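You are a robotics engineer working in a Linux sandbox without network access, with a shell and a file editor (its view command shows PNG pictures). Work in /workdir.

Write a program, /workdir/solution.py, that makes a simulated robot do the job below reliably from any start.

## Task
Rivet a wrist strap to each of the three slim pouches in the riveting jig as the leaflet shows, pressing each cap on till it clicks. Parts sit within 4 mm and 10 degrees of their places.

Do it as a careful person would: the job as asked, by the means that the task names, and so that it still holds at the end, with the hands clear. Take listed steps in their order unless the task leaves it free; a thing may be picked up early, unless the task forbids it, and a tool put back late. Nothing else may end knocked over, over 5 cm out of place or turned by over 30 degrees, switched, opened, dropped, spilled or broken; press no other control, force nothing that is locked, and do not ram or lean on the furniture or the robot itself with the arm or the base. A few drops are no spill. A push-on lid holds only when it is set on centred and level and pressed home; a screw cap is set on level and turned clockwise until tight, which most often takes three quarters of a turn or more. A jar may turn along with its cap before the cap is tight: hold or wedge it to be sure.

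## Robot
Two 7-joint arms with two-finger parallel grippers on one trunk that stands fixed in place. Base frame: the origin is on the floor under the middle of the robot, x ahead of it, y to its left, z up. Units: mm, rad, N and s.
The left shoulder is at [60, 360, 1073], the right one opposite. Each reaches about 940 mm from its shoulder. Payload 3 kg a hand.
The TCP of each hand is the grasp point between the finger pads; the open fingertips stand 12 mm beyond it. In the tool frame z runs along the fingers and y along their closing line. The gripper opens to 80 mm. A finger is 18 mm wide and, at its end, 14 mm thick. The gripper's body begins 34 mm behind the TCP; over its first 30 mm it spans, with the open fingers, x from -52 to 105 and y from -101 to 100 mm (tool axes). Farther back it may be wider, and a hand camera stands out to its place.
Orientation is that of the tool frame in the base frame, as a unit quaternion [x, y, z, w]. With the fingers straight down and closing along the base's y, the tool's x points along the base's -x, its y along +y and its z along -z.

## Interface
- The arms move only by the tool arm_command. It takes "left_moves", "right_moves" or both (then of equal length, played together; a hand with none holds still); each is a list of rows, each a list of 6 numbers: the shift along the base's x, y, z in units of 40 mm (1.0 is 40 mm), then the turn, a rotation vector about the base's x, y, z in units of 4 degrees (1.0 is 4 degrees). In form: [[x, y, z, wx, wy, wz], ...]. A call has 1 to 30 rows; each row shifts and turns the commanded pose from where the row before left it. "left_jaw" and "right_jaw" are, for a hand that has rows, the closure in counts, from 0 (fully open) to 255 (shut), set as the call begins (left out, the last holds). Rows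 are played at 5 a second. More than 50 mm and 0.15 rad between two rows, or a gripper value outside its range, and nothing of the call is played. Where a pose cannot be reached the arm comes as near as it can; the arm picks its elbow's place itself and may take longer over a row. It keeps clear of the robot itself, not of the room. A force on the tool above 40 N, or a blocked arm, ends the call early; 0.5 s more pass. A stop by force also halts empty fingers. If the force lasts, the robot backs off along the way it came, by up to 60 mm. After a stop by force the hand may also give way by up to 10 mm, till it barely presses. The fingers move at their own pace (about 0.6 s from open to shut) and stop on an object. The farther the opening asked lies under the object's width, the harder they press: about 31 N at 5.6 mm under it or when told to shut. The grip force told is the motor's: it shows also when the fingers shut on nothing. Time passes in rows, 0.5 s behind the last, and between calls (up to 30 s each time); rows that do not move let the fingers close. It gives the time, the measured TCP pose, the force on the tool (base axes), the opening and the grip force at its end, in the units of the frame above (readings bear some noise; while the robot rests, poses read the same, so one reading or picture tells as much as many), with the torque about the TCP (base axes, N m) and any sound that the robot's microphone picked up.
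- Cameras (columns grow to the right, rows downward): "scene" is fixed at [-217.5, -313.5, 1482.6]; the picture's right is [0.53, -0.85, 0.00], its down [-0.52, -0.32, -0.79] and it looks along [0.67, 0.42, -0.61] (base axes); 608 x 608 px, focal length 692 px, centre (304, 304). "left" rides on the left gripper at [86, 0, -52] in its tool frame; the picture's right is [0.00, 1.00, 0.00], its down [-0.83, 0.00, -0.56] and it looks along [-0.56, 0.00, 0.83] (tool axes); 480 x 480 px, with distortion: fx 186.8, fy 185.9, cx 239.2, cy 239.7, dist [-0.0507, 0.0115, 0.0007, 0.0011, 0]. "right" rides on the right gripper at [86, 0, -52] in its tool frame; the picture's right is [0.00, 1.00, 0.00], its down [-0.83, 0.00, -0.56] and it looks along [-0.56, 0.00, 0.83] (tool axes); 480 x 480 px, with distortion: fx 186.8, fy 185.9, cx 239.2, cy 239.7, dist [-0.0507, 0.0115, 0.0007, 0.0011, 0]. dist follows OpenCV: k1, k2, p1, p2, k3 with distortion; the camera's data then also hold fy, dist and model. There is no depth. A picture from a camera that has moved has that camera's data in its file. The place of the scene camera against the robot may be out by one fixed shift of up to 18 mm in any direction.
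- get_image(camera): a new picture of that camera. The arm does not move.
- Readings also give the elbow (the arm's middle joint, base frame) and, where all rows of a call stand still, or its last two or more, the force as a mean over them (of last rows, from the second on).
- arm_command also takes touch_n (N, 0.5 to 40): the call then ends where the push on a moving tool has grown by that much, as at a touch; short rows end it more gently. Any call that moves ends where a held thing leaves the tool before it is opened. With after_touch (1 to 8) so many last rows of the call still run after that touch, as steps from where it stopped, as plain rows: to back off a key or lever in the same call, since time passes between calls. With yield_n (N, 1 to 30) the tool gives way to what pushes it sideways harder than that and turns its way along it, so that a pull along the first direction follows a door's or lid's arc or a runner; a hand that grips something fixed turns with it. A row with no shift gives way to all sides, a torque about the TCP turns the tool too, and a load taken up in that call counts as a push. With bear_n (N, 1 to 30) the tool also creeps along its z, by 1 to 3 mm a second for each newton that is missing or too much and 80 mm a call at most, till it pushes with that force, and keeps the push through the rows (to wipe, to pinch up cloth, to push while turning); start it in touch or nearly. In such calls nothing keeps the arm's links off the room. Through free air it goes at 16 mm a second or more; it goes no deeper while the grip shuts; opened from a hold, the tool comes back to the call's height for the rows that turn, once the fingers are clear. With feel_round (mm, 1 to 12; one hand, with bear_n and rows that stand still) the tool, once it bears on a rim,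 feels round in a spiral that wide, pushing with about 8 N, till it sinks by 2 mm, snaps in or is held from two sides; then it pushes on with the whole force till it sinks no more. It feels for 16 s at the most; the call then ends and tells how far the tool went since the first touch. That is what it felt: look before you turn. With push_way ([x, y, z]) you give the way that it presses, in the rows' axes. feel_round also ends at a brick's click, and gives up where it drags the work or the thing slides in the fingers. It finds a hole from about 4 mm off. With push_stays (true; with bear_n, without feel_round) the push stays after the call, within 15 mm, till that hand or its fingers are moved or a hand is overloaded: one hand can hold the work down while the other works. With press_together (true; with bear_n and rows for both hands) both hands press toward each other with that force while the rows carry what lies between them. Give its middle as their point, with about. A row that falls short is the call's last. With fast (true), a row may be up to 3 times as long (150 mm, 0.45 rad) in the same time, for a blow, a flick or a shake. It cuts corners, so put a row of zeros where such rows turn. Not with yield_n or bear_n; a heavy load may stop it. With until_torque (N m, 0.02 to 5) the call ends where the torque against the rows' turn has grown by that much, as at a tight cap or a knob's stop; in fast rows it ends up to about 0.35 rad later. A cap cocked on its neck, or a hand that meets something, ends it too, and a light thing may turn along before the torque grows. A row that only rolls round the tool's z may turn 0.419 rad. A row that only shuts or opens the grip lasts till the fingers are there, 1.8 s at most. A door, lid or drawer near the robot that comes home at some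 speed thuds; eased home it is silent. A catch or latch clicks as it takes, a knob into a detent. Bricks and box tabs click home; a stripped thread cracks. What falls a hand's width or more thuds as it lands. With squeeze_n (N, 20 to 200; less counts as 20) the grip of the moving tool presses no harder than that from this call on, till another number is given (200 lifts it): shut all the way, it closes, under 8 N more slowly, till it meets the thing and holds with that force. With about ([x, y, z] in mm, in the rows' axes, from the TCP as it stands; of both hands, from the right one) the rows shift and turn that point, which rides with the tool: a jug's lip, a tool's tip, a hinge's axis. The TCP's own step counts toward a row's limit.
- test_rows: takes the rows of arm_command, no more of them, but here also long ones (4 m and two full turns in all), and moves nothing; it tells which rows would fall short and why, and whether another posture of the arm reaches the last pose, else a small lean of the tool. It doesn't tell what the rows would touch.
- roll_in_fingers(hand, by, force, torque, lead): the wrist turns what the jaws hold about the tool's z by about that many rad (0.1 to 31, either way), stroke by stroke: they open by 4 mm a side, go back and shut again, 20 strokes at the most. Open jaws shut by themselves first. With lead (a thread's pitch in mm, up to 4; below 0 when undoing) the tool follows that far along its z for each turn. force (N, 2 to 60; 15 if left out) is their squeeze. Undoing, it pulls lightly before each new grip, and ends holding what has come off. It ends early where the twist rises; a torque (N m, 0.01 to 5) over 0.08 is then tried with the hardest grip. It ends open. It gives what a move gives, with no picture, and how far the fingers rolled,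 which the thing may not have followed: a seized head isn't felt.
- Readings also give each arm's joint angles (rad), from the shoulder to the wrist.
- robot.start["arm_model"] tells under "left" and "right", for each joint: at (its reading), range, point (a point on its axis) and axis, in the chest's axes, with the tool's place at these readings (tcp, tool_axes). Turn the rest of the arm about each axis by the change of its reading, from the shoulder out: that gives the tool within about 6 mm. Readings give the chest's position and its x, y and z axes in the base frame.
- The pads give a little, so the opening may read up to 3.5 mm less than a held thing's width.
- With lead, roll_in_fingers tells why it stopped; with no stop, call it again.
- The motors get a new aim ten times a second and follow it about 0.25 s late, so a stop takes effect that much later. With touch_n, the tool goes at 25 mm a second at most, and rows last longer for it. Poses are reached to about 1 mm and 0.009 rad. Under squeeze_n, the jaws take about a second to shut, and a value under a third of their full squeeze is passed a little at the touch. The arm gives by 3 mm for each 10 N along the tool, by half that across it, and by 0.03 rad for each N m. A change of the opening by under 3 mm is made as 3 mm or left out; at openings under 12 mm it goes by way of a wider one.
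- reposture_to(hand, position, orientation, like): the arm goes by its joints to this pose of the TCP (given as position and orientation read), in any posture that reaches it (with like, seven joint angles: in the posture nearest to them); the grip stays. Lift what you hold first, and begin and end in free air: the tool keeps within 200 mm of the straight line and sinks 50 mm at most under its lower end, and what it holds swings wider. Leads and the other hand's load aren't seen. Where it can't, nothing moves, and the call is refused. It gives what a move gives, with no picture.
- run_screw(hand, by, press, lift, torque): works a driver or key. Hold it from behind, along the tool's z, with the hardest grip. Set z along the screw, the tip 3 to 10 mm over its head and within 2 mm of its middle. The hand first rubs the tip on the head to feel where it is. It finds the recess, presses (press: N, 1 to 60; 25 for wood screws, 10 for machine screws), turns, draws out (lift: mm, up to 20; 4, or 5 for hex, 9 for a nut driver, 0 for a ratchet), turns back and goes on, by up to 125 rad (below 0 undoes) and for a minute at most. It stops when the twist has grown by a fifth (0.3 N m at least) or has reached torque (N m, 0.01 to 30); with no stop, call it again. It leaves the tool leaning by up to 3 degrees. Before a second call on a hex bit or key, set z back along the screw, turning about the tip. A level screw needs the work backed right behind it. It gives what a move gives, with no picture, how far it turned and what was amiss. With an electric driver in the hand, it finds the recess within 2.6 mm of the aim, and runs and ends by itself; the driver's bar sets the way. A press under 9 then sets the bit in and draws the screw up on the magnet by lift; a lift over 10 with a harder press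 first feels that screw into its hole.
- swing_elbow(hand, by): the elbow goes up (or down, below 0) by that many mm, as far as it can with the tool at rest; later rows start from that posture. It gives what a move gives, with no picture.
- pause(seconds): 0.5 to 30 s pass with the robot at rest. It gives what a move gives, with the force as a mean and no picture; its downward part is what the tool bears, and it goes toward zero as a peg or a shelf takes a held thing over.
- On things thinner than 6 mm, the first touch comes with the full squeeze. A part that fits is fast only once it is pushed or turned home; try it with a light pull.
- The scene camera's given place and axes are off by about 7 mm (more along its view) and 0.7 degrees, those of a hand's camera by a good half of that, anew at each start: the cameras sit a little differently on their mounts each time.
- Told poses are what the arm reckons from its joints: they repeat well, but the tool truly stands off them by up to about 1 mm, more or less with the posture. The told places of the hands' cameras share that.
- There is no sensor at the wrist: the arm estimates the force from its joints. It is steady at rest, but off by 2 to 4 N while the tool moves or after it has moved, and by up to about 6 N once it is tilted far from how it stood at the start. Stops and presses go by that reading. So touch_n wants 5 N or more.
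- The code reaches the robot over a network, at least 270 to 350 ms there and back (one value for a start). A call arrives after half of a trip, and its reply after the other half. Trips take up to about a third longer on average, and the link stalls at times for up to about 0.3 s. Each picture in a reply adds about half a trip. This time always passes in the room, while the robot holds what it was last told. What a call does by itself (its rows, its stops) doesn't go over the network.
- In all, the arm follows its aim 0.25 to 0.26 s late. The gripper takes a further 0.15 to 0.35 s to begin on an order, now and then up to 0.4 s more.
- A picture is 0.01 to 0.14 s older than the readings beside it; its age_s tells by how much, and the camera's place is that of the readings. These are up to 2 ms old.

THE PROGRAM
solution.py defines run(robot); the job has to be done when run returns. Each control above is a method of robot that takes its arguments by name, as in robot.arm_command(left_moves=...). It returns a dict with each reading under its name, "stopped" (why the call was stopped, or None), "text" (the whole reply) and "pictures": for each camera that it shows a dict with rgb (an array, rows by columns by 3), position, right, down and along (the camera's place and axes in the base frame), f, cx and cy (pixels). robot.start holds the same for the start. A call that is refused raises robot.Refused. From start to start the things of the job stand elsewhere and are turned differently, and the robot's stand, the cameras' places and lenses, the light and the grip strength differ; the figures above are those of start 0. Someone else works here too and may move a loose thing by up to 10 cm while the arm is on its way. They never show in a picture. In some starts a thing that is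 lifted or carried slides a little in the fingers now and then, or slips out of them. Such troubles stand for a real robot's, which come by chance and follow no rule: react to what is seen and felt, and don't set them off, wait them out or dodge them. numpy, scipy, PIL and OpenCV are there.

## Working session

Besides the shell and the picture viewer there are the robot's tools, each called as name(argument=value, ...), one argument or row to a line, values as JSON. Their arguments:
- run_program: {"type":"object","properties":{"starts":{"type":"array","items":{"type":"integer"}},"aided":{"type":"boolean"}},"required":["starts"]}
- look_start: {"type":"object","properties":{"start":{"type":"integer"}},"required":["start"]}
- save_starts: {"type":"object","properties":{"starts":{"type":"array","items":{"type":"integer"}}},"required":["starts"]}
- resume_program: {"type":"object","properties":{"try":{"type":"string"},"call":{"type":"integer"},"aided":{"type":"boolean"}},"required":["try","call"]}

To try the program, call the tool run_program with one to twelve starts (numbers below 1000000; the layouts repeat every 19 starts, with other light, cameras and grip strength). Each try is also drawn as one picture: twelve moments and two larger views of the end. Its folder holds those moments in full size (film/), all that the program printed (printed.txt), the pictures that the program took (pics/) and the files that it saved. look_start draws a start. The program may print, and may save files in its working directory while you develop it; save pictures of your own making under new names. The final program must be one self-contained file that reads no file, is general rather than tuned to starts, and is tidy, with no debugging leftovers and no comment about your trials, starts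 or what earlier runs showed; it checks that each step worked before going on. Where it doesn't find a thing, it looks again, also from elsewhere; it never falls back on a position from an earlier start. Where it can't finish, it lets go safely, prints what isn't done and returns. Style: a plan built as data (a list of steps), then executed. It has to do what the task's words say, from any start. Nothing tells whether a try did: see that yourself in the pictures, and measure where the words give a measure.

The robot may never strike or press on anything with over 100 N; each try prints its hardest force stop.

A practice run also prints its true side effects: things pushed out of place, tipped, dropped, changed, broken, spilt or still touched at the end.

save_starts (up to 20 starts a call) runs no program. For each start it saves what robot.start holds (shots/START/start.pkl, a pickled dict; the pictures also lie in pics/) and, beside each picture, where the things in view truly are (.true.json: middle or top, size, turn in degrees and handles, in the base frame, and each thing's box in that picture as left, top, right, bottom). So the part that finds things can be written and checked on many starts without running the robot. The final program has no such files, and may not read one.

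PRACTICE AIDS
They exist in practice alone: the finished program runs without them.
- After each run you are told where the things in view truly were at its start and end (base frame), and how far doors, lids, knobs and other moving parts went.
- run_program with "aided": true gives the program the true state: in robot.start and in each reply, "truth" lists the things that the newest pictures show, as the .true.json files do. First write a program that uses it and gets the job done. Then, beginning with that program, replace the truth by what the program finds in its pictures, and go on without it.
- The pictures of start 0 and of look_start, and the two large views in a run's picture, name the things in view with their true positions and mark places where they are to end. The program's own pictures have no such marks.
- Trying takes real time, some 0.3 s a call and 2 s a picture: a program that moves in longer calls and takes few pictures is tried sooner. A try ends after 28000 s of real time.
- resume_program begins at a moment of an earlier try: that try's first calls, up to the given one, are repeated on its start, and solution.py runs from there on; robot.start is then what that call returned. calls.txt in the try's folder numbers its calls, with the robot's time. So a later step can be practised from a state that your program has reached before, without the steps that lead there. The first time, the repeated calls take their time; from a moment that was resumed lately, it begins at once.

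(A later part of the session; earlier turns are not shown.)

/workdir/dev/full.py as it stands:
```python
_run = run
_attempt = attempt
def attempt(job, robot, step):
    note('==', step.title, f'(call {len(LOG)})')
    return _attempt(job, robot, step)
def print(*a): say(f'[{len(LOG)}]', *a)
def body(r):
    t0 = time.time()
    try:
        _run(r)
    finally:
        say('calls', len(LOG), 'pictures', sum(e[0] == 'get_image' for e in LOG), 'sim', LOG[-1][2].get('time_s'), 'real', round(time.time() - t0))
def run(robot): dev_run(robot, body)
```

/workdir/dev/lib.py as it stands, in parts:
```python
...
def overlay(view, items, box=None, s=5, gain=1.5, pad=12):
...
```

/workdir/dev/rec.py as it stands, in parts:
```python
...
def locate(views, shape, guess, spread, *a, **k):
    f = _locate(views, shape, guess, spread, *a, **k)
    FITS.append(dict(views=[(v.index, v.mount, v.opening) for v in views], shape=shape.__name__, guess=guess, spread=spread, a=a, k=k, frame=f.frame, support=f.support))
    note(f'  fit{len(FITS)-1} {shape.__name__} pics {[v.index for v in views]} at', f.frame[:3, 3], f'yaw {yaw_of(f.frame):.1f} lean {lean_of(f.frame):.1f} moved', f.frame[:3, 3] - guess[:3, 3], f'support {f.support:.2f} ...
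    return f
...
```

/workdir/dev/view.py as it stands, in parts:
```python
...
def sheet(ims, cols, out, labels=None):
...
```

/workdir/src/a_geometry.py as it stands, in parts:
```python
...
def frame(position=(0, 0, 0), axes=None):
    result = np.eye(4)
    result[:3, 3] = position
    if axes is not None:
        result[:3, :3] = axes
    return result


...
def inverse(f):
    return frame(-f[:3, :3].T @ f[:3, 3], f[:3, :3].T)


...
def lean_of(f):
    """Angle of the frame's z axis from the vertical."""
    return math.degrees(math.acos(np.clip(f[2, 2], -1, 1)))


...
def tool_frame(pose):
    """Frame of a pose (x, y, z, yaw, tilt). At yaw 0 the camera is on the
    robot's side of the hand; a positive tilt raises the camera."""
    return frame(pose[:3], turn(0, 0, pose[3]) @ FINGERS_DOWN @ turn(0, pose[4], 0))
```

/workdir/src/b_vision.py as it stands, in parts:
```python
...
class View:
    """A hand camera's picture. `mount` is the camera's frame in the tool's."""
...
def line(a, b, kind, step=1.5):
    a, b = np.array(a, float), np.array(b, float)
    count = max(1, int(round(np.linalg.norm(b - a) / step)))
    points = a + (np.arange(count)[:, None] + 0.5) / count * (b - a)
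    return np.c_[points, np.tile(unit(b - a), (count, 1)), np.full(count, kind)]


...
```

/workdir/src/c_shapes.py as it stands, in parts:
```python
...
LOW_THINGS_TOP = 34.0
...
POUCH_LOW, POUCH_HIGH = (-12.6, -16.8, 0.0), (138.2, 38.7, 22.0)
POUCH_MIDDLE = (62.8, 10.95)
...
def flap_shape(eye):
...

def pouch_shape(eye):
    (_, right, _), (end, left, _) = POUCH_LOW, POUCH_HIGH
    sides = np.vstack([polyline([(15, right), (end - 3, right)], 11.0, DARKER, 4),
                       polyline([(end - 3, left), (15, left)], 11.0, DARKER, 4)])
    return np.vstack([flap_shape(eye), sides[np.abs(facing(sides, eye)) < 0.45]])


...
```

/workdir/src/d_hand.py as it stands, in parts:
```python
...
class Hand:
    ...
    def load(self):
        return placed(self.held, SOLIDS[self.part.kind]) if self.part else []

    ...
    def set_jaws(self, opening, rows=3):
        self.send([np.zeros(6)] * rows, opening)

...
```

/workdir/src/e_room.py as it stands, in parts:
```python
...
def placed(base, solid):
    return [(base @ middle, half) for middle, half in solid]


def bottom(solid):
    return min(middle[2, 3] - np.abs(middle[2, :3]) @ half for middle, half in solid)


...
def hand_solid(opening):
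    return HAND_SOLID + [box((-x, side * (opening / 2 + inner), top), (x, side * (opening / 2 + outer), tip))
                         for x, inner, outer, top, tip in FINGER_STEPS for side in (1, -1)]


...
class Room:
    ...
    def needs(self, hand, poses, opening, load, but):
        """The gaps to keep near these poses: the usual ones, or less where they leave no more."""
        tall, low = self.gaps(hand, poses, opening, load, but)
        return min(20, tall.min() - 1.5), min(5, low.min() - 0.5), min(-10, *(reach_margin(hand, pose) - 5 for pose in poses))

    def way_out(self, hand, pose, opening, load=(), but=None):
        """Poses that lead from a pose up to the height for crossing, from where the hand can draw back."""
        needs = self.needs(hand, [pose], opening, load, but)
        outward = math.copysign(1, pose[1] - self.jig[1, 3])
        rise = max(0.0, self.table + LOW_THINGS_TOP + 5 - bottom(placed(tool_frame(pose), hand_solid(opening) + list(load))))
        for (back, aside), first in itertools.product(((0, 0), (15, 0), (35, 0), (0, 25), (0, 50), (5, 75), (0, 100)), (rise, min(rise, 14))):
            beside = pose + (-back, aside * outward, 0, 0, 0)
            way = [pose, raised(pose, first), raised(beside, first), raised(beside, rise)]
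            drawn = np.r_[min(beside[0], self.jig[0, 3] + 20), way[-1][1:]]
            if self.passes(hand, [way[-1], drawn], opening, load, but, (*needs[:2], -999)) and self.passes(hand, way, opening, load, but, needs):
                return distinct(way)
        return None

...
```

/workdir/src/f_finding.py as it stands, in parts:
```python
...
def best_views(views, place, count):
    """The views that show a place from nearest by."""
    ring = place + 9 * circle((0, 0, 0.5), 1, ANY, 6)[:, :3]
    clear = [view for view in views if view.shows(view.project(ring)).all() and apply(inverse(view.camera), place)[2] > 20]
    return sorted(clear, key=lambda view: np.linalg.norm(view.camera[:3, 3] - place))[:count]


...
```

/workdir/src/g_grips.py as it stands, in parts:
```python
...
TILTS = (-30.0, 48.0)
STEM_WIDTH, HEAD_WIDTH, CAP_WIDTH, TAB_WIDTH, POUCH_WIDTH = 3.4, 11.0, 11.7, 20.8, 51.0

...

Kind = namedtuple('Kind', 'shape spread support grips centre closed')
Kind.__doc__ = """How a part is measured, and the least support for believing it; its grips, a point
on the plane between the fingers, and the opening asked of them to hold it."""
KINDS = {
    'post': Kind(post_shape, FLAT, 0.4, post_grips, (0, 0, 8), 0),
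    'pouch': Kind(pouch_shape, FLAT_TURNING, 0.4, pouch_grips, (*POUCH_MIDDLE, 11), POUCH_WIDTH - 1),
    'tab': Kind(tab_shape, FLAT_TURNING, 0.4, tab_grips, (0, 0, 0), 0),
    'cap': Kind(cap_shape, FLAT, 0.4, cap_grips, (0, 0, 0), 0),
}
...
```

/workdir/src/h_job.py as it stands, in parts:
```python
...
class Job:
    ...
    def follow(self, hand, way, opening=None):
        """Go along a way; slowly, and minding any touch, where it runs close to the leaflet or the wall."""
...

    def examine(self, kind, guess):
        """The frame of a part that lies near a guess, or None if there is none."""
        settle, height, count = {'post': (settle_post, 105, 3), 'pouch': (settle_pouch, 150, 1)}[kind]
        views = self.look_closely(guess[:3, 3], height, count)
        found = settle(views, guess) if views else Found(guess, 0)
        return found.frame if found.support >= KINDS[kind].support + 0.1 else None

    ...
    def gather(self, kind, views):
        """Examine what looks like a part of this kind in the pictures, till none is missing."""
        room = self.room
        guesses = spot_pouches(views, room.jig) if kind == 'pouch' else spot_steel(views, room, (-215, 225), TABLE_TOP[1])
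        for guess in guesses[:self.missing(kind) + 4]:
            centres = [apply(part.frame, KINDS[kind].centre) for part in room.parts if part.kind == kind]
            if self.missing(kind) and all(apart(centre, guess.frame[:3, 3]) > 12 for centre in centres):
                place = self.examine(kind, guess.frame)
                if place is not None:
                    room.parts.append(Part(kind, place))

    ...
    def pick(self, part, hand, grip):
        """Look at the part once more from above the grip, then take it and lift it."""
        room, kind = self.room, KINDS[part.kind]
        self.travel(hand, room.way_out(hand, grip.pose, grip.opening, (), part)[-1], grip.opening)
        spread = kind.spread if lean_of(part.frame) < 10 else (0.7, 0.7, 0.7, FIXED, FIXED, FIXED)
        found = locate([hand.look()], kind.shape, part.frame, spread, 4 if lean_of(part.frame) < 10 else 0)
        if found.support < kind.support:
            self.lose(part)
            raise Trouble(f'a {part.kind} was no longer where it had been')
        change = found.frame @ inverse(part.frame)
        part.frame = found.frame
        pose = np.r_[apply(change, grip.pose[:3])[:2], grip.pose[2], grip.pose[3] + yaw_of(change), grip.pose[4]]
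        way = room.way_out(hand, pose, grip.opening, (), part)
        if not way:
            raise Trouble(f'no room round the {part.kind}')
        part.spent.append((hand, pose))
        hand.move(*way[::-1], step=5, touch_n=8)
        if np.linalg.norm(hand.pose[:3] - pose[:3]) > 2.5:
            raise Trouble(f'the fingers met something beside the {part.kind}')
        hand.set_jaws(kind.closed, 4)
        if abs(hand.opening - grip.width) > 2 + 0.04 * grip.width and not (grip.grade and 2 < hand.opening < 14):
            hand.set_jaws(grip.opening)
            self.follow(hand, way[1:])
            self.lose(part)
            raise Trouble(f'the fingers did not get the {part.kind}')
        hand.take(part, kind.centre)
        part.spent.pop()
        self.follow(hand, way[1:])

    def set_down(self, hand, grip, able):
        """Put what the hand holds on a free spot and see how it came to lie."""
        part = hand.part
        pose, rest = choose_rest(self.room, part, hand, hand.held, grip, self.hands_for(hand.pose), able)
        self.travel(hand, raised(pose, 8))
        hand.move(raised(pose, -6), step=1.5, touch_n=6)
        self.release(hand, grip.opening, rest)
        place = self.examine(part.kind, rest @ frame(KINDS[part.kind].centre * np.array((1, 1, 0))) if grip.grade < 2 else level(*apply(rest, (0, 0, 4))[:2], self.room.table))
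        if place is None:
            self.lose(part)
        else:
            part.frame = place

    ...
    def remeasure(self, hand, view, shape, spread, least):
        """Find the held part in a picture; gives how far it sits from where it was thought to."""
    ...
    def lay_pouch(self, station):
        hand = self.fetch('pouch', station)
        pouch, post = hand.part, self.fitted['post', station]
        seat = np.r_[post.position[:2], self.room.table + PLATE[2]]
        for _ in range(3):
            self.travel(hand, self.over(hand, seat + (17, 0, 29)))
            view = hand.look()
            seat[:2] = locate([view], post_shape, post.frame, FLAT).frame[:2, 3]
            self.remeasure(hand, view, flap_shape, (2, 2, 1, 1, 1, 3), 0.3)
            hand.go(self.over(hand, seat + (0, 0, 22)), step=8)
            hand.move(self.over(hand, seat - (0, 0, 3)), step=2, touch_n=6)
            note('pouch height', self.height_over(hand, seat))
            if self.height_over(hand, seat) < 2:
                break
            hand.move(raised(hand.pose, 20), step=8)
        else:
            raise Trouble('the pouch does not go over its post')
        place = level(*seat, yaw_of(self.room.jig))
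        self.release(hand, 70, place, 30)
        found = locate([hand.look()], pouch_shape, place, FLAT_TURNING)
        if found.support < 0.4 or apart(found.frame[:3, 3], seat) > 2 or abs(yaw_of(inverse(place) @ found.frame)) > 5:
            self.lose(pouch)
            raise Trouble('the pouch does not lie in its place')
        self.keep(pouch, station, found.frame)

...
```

```bash
cd /workdir && python - <<'E'
p='src/g_grips.py'; s=open(p).read()
s=s.replace("""Kind = namedtuple('Kind', 'shape spread support grips centre closed')
Kind.__doc__ = \"\"\"How a part is measured, and the least support for believing it; its grips, a point
on the plane between the fingers, and the opening asked of them to hold it.\"\"\"""","""Kind = namedtuple('Kind', 'shape spread support grips centre')
Kind.__doc__ = \"\"\"How a part is measured and the least support for believing it; its grips, and a
point of it that they bring midway between the fingers.\"\"\"""")
s=s.replace("(0, 0, 8), 0)","(0, 0, 8))").replace("(*POUCH_MIDDLE, 11), POUCH_WIDTH - 1)","(*POUCH_MIDDLE, 0))").replace("(0, 0, 0), 0)","(0, 0, 0))").replace("20.8, 51.0","20.8, 46.5")
open(p,'w').write(s)
p='src/c_shapes.py'; s=open(p).read()
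s=s.replace("""def pouch_shape(eye):""","""def gripped_flap_shape(eye, opening):
    \"\"\"Between the fingers the pouch is squashed toward its middle line.\"\"\"
    outline = flap_shape(eye)
    squash = min(1.0, (opening + 3.5) / (POUCH_HIGH[1] - POUCH_LOW[1]))
    outline[:, 1] = POUCH_MIDDLE[1] + squash * (outline[:, 1] - POUCH_MIDDLE[1])
    return outline


def pouch_shape(eye):""")
open(p,'w').write(s)
p='src/h_job.py'; s=open(p).read()
s=s.replace("hand.set_jaws(kind.closed, 4)","hand.set_jaws(0, 4)").replace("2 + 0.04 * grip.width","2 + 0.06 * grip.width")
s=s.replace("self.remeasure(hand, view, flap_shape, (2, 2, 1, 1, 1, 3), 0.3)","self.remeasure(hand, view, lambda eye: gripped_flap_shape(eye, view.opening), (2, 2, 1, 1, 1, 3), 0.3)")
s=s.replace("rest @ frame(KINDS[part.kind].centre * np.array((1, 1, 0)))","rest @ frame(KINDS[part.kind].centre * np.array((1, 1, 0)))")
s=s.replace("""    def examine(self, kind, guess):
        \"\"\"The frame of a part that lies near a guess, or None if there is none.\"\"\"
        settle, height, count = {'post': (settle_post, 105, 3), 'pouch': (settle_pouch, 150, 1)}[kind]
""","""    def examine(self, kind, guess, views=()):
        \"\"\"The frame of a part that lies near a guess, or None if there is none. Where the given
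        pictures leave a doubt, closer ones are taken.\"\"\"
        settle, height, count = {'post': (settle_post, 105, 3), 'pouch': (settle_pouch, 150, 1)}[kind]
        views = best_views(views, guess[:3, 3], 3)
        if len(views) > 1 and kind == 'post':
            found = settle(views, guess)
            if found.support > 0.6 and lean_of(found.frame) < 1:
                return found.frame
""")
s=s.replace("place = self.examine(kind, guess.frame)","place = self.examine(kind, guess.frame, views)")
open(p,'w').write(s)
p='src/e_room.py'; s=open(p).read()
s=s.replace("""rise = max(0.0, self.table + LOW_THINGS_TOP + 5 - bottom(placed(tool_frame(pose), hand_solid(opening) + list(load))))""","""rise = self.table + LOW_THINGS_TOP + 6 - bottom(placed(tool_frame(pose), hand_solid(opening) + list(load)))
        rise = rise if rise > 2 else 0.0""")
s=s.replace("min(5, low.min() - 0.5)","min(3.5, low.min() - 0.5)")
open(p,'w').write(s)
p='src/h_job.py'; s=open(p).read()
s=s.replace("""        part.spent.pop()
        self.follow(hand, way[1:])""","""        part.spent.pop()
        self.follow(hand, (room.way_out(hand, hand.pose, hand.opening, hand.load, part) or way)[1:])""")
open(p,'w').write(s)
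E
sed -i 's/shape=shape.__name__/shape=shape.__name__, outline=shape(apply(inverse(f.frame), views[0].camera[:3, 3])), tools=[v.tool for v in views]/' dev/rec.py
cat > dev/ov.py <<'E'
from lib import *
import sys,glob
def getlog(run):
    return pickle.load(open(sorted(glob.glob(f'/workdir/runs/{run}*/log.pkl'))[0],'rb'))
def getview(D,i,mount,opening,tool=None):
    P=D['log'][i][2]['pictures']; v=View(list(P.values())[0],mount,opening); v.index=i
    if tool is not None: v.tool=tool
    return v
def fitpics(D,ks,size=310,gain=1.5,first=False):
    ims=[];lab=[]
    for k in ks:
        f=D['fits'][k]
        for n,(i,m,o) in enumerate(f['views'][:1 if first else 9]):
            v=getview(D,i,m,o,f['tools'][n]); placed=inverse(v.camera)@f['frame']
            out=globals()[f['shape']](inverse(placed)[:3,3]) if n else f['outline']
            ims.append(overlay(v,[(out,placed)],None,size,gain)); lab.append(f"{k} {f['shape']} pic{i} {f['support']:.2f}")
    return ims,lab
if __name__=='__main__':
    D=getlog(sys.argv[1]); ks=[int(a) for a in sys.argv[2:]] or range(len(D['fits']))
    ims,lab=fitpics(D,ks); sheet(ims,5,'a.png',lab)
E
dev/mk.sh dev/full.py
```

```text
1618 solution.py
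```

run_program(
  starts=[0],
  aided=true,
)

```text
start 0: the program ran to its end; ended at 488 s after 249 calls; force stops 0; side effects: none; picture: runs/017_start0/film.png
truly, at the start (base frame, mm): rivet post middle [289.0, 116.0, 747.0], turned -100.0 degrees; slim pouch middle [453.0, 487.0, 751.0], turned -175.0 degrees; short strap tab middle [346.0, 9.0, 763.0], turned -176.0 degrees; rivet post middle [592.0, -124.0, 747.0], turned 124.0 degrees; slim pouch middle [522.0, 589.0, 751.0], turned 176.0 degrees; short strap tab middle [350.0, -41.0, 763.0], turned -176.0 degrees; rivet post middle [498.0, -48.0, 756.0], turned -77.0 degrees; slim pouch middle [391.0, 734.0, 751.0], turned 57.0 degrees; short strap tab middle [353.0, -91.0, 763.0], turned -176.0 degrees; rivet cap middle [465.0, 17.0, 763.0], turned -86.0 degrees; rivet cap middle [468.0, -33.0, 763.0], turned -86.0 degrees; rivet cap middle [471.0, -83.0, 763.0], turned -86.0 degrees; strap leaflet middle [634.0, 265.0, 888.0], turned -90.0 degrees; riveting jig middle [465.0, 265.0, 754.0], turned -90.0 degrees; rivet board middle [406.0, -37.0, 751.0], turned -86.0 degrees; short wrist strap middle [264.0, -97.0, 750.0]
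truly, at the end (base frame, mm): slim pouch middle [482.0, 372.0, 761.0], turned -180.0 degrees; short strap tab middle [398.0, 360.0, 765.0], turned -180.0 degrees; slim pouch middle [482.0, 275.0, 761.0], turned 179.0 degrees; short strap tab middle [397.0, 265.0, 765.0], turned -180.0 degrees; slim pouch middle [483.0, 182.0, 761.0], turned -179.0 degrees; short strap tab middle [398.0, 170.0, 765.0], turned 179.0 degrees; rivet cap middle [420.0, 360.0, 770.0], turned -67.0 degrees; rivet cap middle [420.0, 265.0, 770.0], turned -86.0 degrees; rivet cap middle [420.0, 170.0, 770.0], turned -67.0 degrees; short wrist strap middle [308.0, 359.0, 752.0]; short wrist strap middle [308.0, 264.0, 752.0]; riveting jig middle [465.0, 265.0, 754.0], turned -90.0 degrees; strap leaflet middle [634.0, 265.0, 888.0], turned -90.0 degrees
[101] lay a pouch over the left post: a pouch was no longer where it had been
[250] All three straps are riveted.
calls 250 pictures 65 sim 487.8 real 495
```

```bash
cd /workdir && grep -v "^  #.*[0-9] *$" runs/017_start0/notes.txt | cut -c1-170 | sed -n '/lay a pouch over the left/,$p' | grep -v "left_jaw': [0-9]*}  $" | grep -v "right_jaw': [0-9]*}  $"
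```

```text
== lay a pouch over the left post (call 88)
  fit53 pouch_shape pics [90] at [393.23 468.36 740.05] yaw 6.4 lean 0.0 moved [ 2.77 -1.63 -0.  ] support 0.09
  fit54 pouch_shape pics [100] at [301.59 475.28 740.05] yaw 4.3 lean 0.0 moved [-0.32 -1.59  0.  ] support 0.53
  fit55 pouch_shape pics [100] at [425.65 505.59 740.05] yaw -176.8 lean 0.0 moved [-0.99  2.28  0.  ] support 0.43
  fit56 flap_shape pics [100] at [301.57 475.32 740.05] yaw 4.2 lean 0.0 moved [-0.03  0.04 -0.  ] support 1.00
  fit57 flap_shape pics [100] at [425.55 505.48 740.05] yaw -176.3 lean 0.0 moved [-0.1  -0.11 -0.  ] support 0.42
[101] lay a pouch over the left post: a pouch was no longer where it had been
  fit58 pouch_shape pics [102] at [301.67 475.74 740.05] yaw 4.8 lean 0.0 moved [0.1  0.42 0.  ] support 0.65
  #103 t=196.3 l [356.4, 490.7, 754.3] F [0.7, -0.3, 2.6] w 68.1 {'touch_n': 8}  
  #107 t=203.2 l [491.7, 370.8, 794.9] F [-0.4, -0.3, -0.2] w 46.0 {'touch_n': 10}  
  fit59 post_shape pics [108] at [419.23 360.45 756.85] yaw 0.0 lean 0.0 moved [ 0.11  0.26 -0.  ] support 0.68
  fit60 <lambda> pics [108] at [436.9  360.22 779.17] yaw 0.6 lean 1.2 moved [ 0.54  0.74 -0.99] support 0.75
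  #110 t=208.7 l [474.3, 369.8, 764.6] F [-0.2, -0.8, 2.8] w 46.0 {'touch_n': 6}  
pouch height -1.2740152123701591
  fit61 pouch_shape pics [113] at [418.89 359.55 750.05] yaw 0.3 lean 0.0 moved [-0.34 -0.9   0.  ] support 0.56
== lay a pouch over the middle post (call 114)
  fit62 pouch_shape pics [115] at [458.2  581.87 740.05] yaw -3.4 lean 0.0 moved [0.24 0.12 0.  ] support 0.67
  #116 t=217.9 l [514.9, 589.1, 755.5] F [0.2, -0.1, 1.6] w 67.1 {'touch_n': 8}  
  #121 t=226.9 l [493.5, 274.8, 794.5] F [-0.2, 2.2, 0.1] w 46.3 {'touch_n': 10}  
  fit63 post_shape pics [122] at [418.83 264.94 756.85] yaw 0.0 lean 0.0 moved [-0.47 -0.44 -0.  ] support 0.81
  fit64 <lambda> pics [122] at [437.5  264.95 779.08] yaw 1.4 lean 2.3 moved [-0.63  0.69 -1.14] support 0.59
  #124 t=232.7 l [474.9, 272.5, 765.5] F [0.5, -0.2, 2.0] w 46.3 {'touch_n': 6} stopped in row 13 (left hand): the force on the tool changed by as much as was asked; the 
pouch height -0.0550739763831416
  fit65 pouch_shape pics [127] at [418.45 264.34 750.05] yaw 0.2 lean 0.0 moved [-0.38 -0.59  0.  ] support 0.49
== lay a pouch over the right post (call 128)
  fit66 pouch_shape pics [129] at [414.99 791.9  740.05] yaw -122.5 lean 0.0 moved [-0.01 -0.06  0.  ] support 0.52
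  #130 t=244.2 l [395.5, 739.4, 755.5] F [0.6, -1.1, 2.8] w 67.3 {'touch_n': 8}  
  fit67 post_shape pics [134] at [418.86 170.32 756.85] yaw -0.0 lean 0.0 moved [0.57 0.01 0.  ] support 0.63
  fit68 <lambda> pics [134] at [434.57 170.73 777.74] yaw 0.7 lean 2.6 moved [ 0.21  1.12 -1.13] support 0.62
  #136 t=258.7 l [475.6, 178.1, 764.8] F [1.4, -0.4, 2.3] w 46.3 {'touch_n': 6} stopped in row 13 (left hand): the force on the tool changed by as much as was asked; the 
pouch height -1.273294077108858
  fit69 pouch_shape pics [139] at [419.95 169.69 750.05] yaw 0.1 lean 0.0 moved [ 1.09 -0.63  0.  ] support 0.53
== lay a strap tab over the left post (call 140)
  fit70 tab_shape pics [141] at [368.87  10.5  761.05] yaw 4.1 lean 0.0 moved [0.71 0.04 0.  ] support 0.78
  #142 t=267.1 l [368.4, 10.5, 772.6] F [-0.7, -0.9, 1.4] w 32.2 {'touch_n': 8}  
  fit71 bare_stem_shape pics [147] at [418.99 359.73 756.85] yaw -0.0 lean 0.0 moved [-0.13 -0.46 -0.  ] support 1.00
  fit72 tab_shape pics [147] at [418.98 340.3  784.61] yaw 0.1 lean 0.3 moved [-0.4  -0.01  0.  ] support 0.55
  #149 t=280.3 l [418.4, 359.6, 774.6] F [-0.7, 1.2, 1.8] w 20.8 {'touch_n': 6} stopped in row 12 (left hand): the force on the tool changed by as much as was asked; the 
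tab height 0.555727151021415
  fit73 tab_shape pics [152] at [419.01 359.51 762.55] yaw -0.6 lean 0.0 moved [ 0.02 -0.22 -0.  ] support 0.37
== lay a strap tab over the middle post (call 153)
  fit74 tab_shape pics [154] at [371.99 -39.56 761.05] yaw 3.7 lean 0.0 moved [ 0.5  -0.13  0.  ] support 0.76
  #155 t=291.0 l [370.6, -40.4, 772.6] F [0.6, 0.1, 2.0] w 30.9 {'touch_n': 8}  
  fit75 bare_stem_shape pics [160] at [419.01 264.63 756.85] yaw -0.0 lean 0.0 moved [-0.28 -0.75 -0.  ] support 0.88
  fit76 tab_shape pics [160] at [419.09 245.4  783.96] yaw -0.8 lean 0.4 moved [ 0.15  0.   -0.01] support 0.64
  #162 t=303.9 l [418.8, 264.7, 774.7] F [-0.2, -0.4, 2.3] w 20.8 {'touch_n': 6} stopped in row 12 (left hand): the force on the tool changed by as much as was asked; the
tab height 0.20781621032836028
  fit77 tab_shape pics [165] at [420.03 264.54 762.55] yaw -0.1 lean 0.0 moved [ 1.02 -0.09  0.  ] support 0.34
== lay a strap tab over the right post (call 166)
  fit78 tab_shape pics [168] at [374.29 -89.49 761.05] yaw 3.3 lean 0.0 moved [-0.53 -0.17 -0.  ] support 0.95
  #169 t=318.2 r [373.6, -89.5, 773.0] F [0.3, -0.5, 1.0] w 32.5 {'touch_n': 8}  
  fit79 bare_stem_shape pics [174] at [418.76 169.86 756.85] yaw -0.0 lean 0.0 moved [ 0.47 -0.44  0.  ] support 0.92
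  fit80 tab_shape pics [174] at [417.38 150.21 785.35] yaw 0.1 lean 0.2 moved [-0.47  0.29  0.  ] support 0.61
  #176 t=331.1 r [419.2, 169.8, 775.3] F [0.7, -1.0, 0.6] w 20.8 {'touch_n': 6} stopped in row 12 (right hand): the force on the tool changed by as much as was asked; the
tab height 1.0944620528493942
  fit81 tab_shape pics [179] at [419.52 169.3  762.55] yaw -0.7 lean 0.0 moved [ 0.76 -0.56  0.  ] support 0.36
== set a cap on the left post (call 180)
  fit82 cap_shape pics [182] at [464.24  16.47 759.05] yaw 3.8 lean 0.0 moved [ 0.49 -0.37 -0.  ] support 0.93
  #183 t=346.9 l [464.2, 16.0, 773.2] F [1.3, -1.0, 1.9] w 25.7 {'touch_n': 8}  
  fit83 bare_stem_shape pics [187] at [418.75 359.42 756.85] yaw -0.0 lean 0.0 moved [-0.37 -0.78 -0.  ] support 1.00
  fit84 cap_shape pics [187] at [424.53 359.75 785.72] yaw 3.7 lean 0.1 moved [ 1.2  -0.39  0.  ] support 1.00
  #189 t=357.9 l [417.6, 359.1, 785.2] F [0.1, -0.2, 2.6] w 11.7 {'touch_n': 5} stopped in row 7 (left hand): the force on the tool changed by as much as was asked; the c
cap height 4.96200384884412
  #190 t=375.3 l [418.3, 359.5, 778.9] F [1.4, -0.3, 7.5] w 11.2 {'bear_n': 6, 'feel_round': 3}  {'the left tool went since ': '[0.3, 0.3, -6.1]'}
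cap height -1.3306121757999563
  fit85 cap_shape pics [193] at [417.37 358.42 764.72] yaw 0.0 lean 0.0 moved [-2.12 -0.6  -0.  ] support 0.68
== press the left cap till it clicks (call 194)
  #196 t=385.1 l [417.4, 358.8, 787.0] F [0.7, -0.2, 3.1] w 0.0 {'touch_n': 5} stopped in row 7 (left hand): the force on the tool changed by as much as was asked; the co
press touch 47.27968039554548
  #200 t=390.1 l [417.9, 358.5, 785.5] F [-0.8, 0.1, 16.6] w 0.0   {'heard': 'snap'}
pressed True 6.0 [-0.8  0.1 16.6]
== set a cap on the middle post (call 204)
  fit86 cap_shape pics [205] at [467.6  -33.39 759.05] yaw 3.8 lean 0.0 moved [ 0.52 -0.34 -0.  ] support 1.00
  #206 t=400.9 l [467.7, -33.2, 773.4] F [0.0, -0.2, 1.7] w 26.0 {'touch_n': 8}  
  fit87 bare_stem_shape pics [210] at [418.59 264.61 756.85] yaw -0.0 lean 0.0 moved [-0.71 -0.77 -0.  ] support 0.94
  fit88 cap_shape pics [210] at [423.58 264.21 785.96] yaw 3.7 lean 0.1 moved [ 0.36 -0.42  0.  ] support 1.00
  #212 t=412.0 l [418.9, 264.6, 782.4] F [0.8, 0.6, 3.3] w 11.7 {'touch_n': 5} stopped in row 10 (left hand): the force on the tool changed by as much as was asked; the c
cap height 1.9057947181960344
  fit89 cap_shape pics [215] at [419.01 264.69 767.96] yaw 0.0 lean 0.0 moved [-0.26  0.41  0.  ] support 1.00
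== press the middle cap till it clicks (call 216)
  #218 t=421.6 l [419.9, 264.6, 787.0] F [0.4, -1.1, 3.3] w 0.0 {'touch_n': 5} stopped in row 10 (left hand): the force on the tool changed by as much as was asked; the c
press touch 46.9498422070194
  #221 t=425.3 l [420.2, 264.5, 785.4] F [1.0, -0.4, 11.7] w 0.0   {'heard': 'snap'}
pressed True 4.5 [ 1.  -0.4 11.7]
== set a cap on the right post (call 225)
  fit90 cap_shape pics [226] at [470.9  -83.16 759.05] yaw 3.8 lean 0.0 moved [ 0.49 -0.21 -0.  ] support 1.00
  #227 t=435.9 l [470.9, -83.9, 774.2] F [-0.8, 0.4, 1.1] w 26.0 {'touch_n': 8}  
  fit91 bare_stem_shape pics [231] at [418.99 169.96 756.85] yaw -0.0 lean 0.0 moved [ 0.7  -0.35  0.  ] support 0.78
  fit92 cap_shape pics [231] at [421.86 169.68 786.23] yaw 3.7 lean 0.1 moved [ 0.38 -0.21  0.  ] support 0.94
  #233 t=445.8 l [418.8, 169.9, 785.6] F [0.3, -0.3, 2.0] w 11.7 {'touch_n': 5} stopped in row 7 (left hand): the force on the tool changed by as much as was asked; the c
cap height 4.483387954590057
  #234 t=463.6 l [420.3, 171.9, 780.0] F [-3.5, -4.4, 8.8] w 11.2 {'bear_n': 6, 'feel_round': 3}  {'the left tool went since ': '[1.9, 2.0, -2.6]'}
cap height -1.1199596281830964
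  fit93 cap_shape pics [237] at [423.83 170.49 764.93] yaw 0.0 lean 0.0 moved [ 2.91 -1.31  0.  ] support 0.74
== press the right cap till it clicks (call 238)
  #240 t=473.7 l [425.3, 170.5, 787.1] F [0.2, -0.3, 3.2] w 0.0 {'touch_n': 5} stopped in row 8 (left hand): the force on the tool changed by as much as was asked; the co
press touch 47.10101489098565
  #245 t=479.9 l [425.4, 169.6, 785.3] F [-0.8, 2.2, 19.3] w 0.0   {'heard': 'snap'}
pressed True 7.5 [-0.8  2.2 19.3]
== clear the hands (call 249)
[250] All three straps are riveted.
calls 250 pictures 65 sim 487.8 real 495
```

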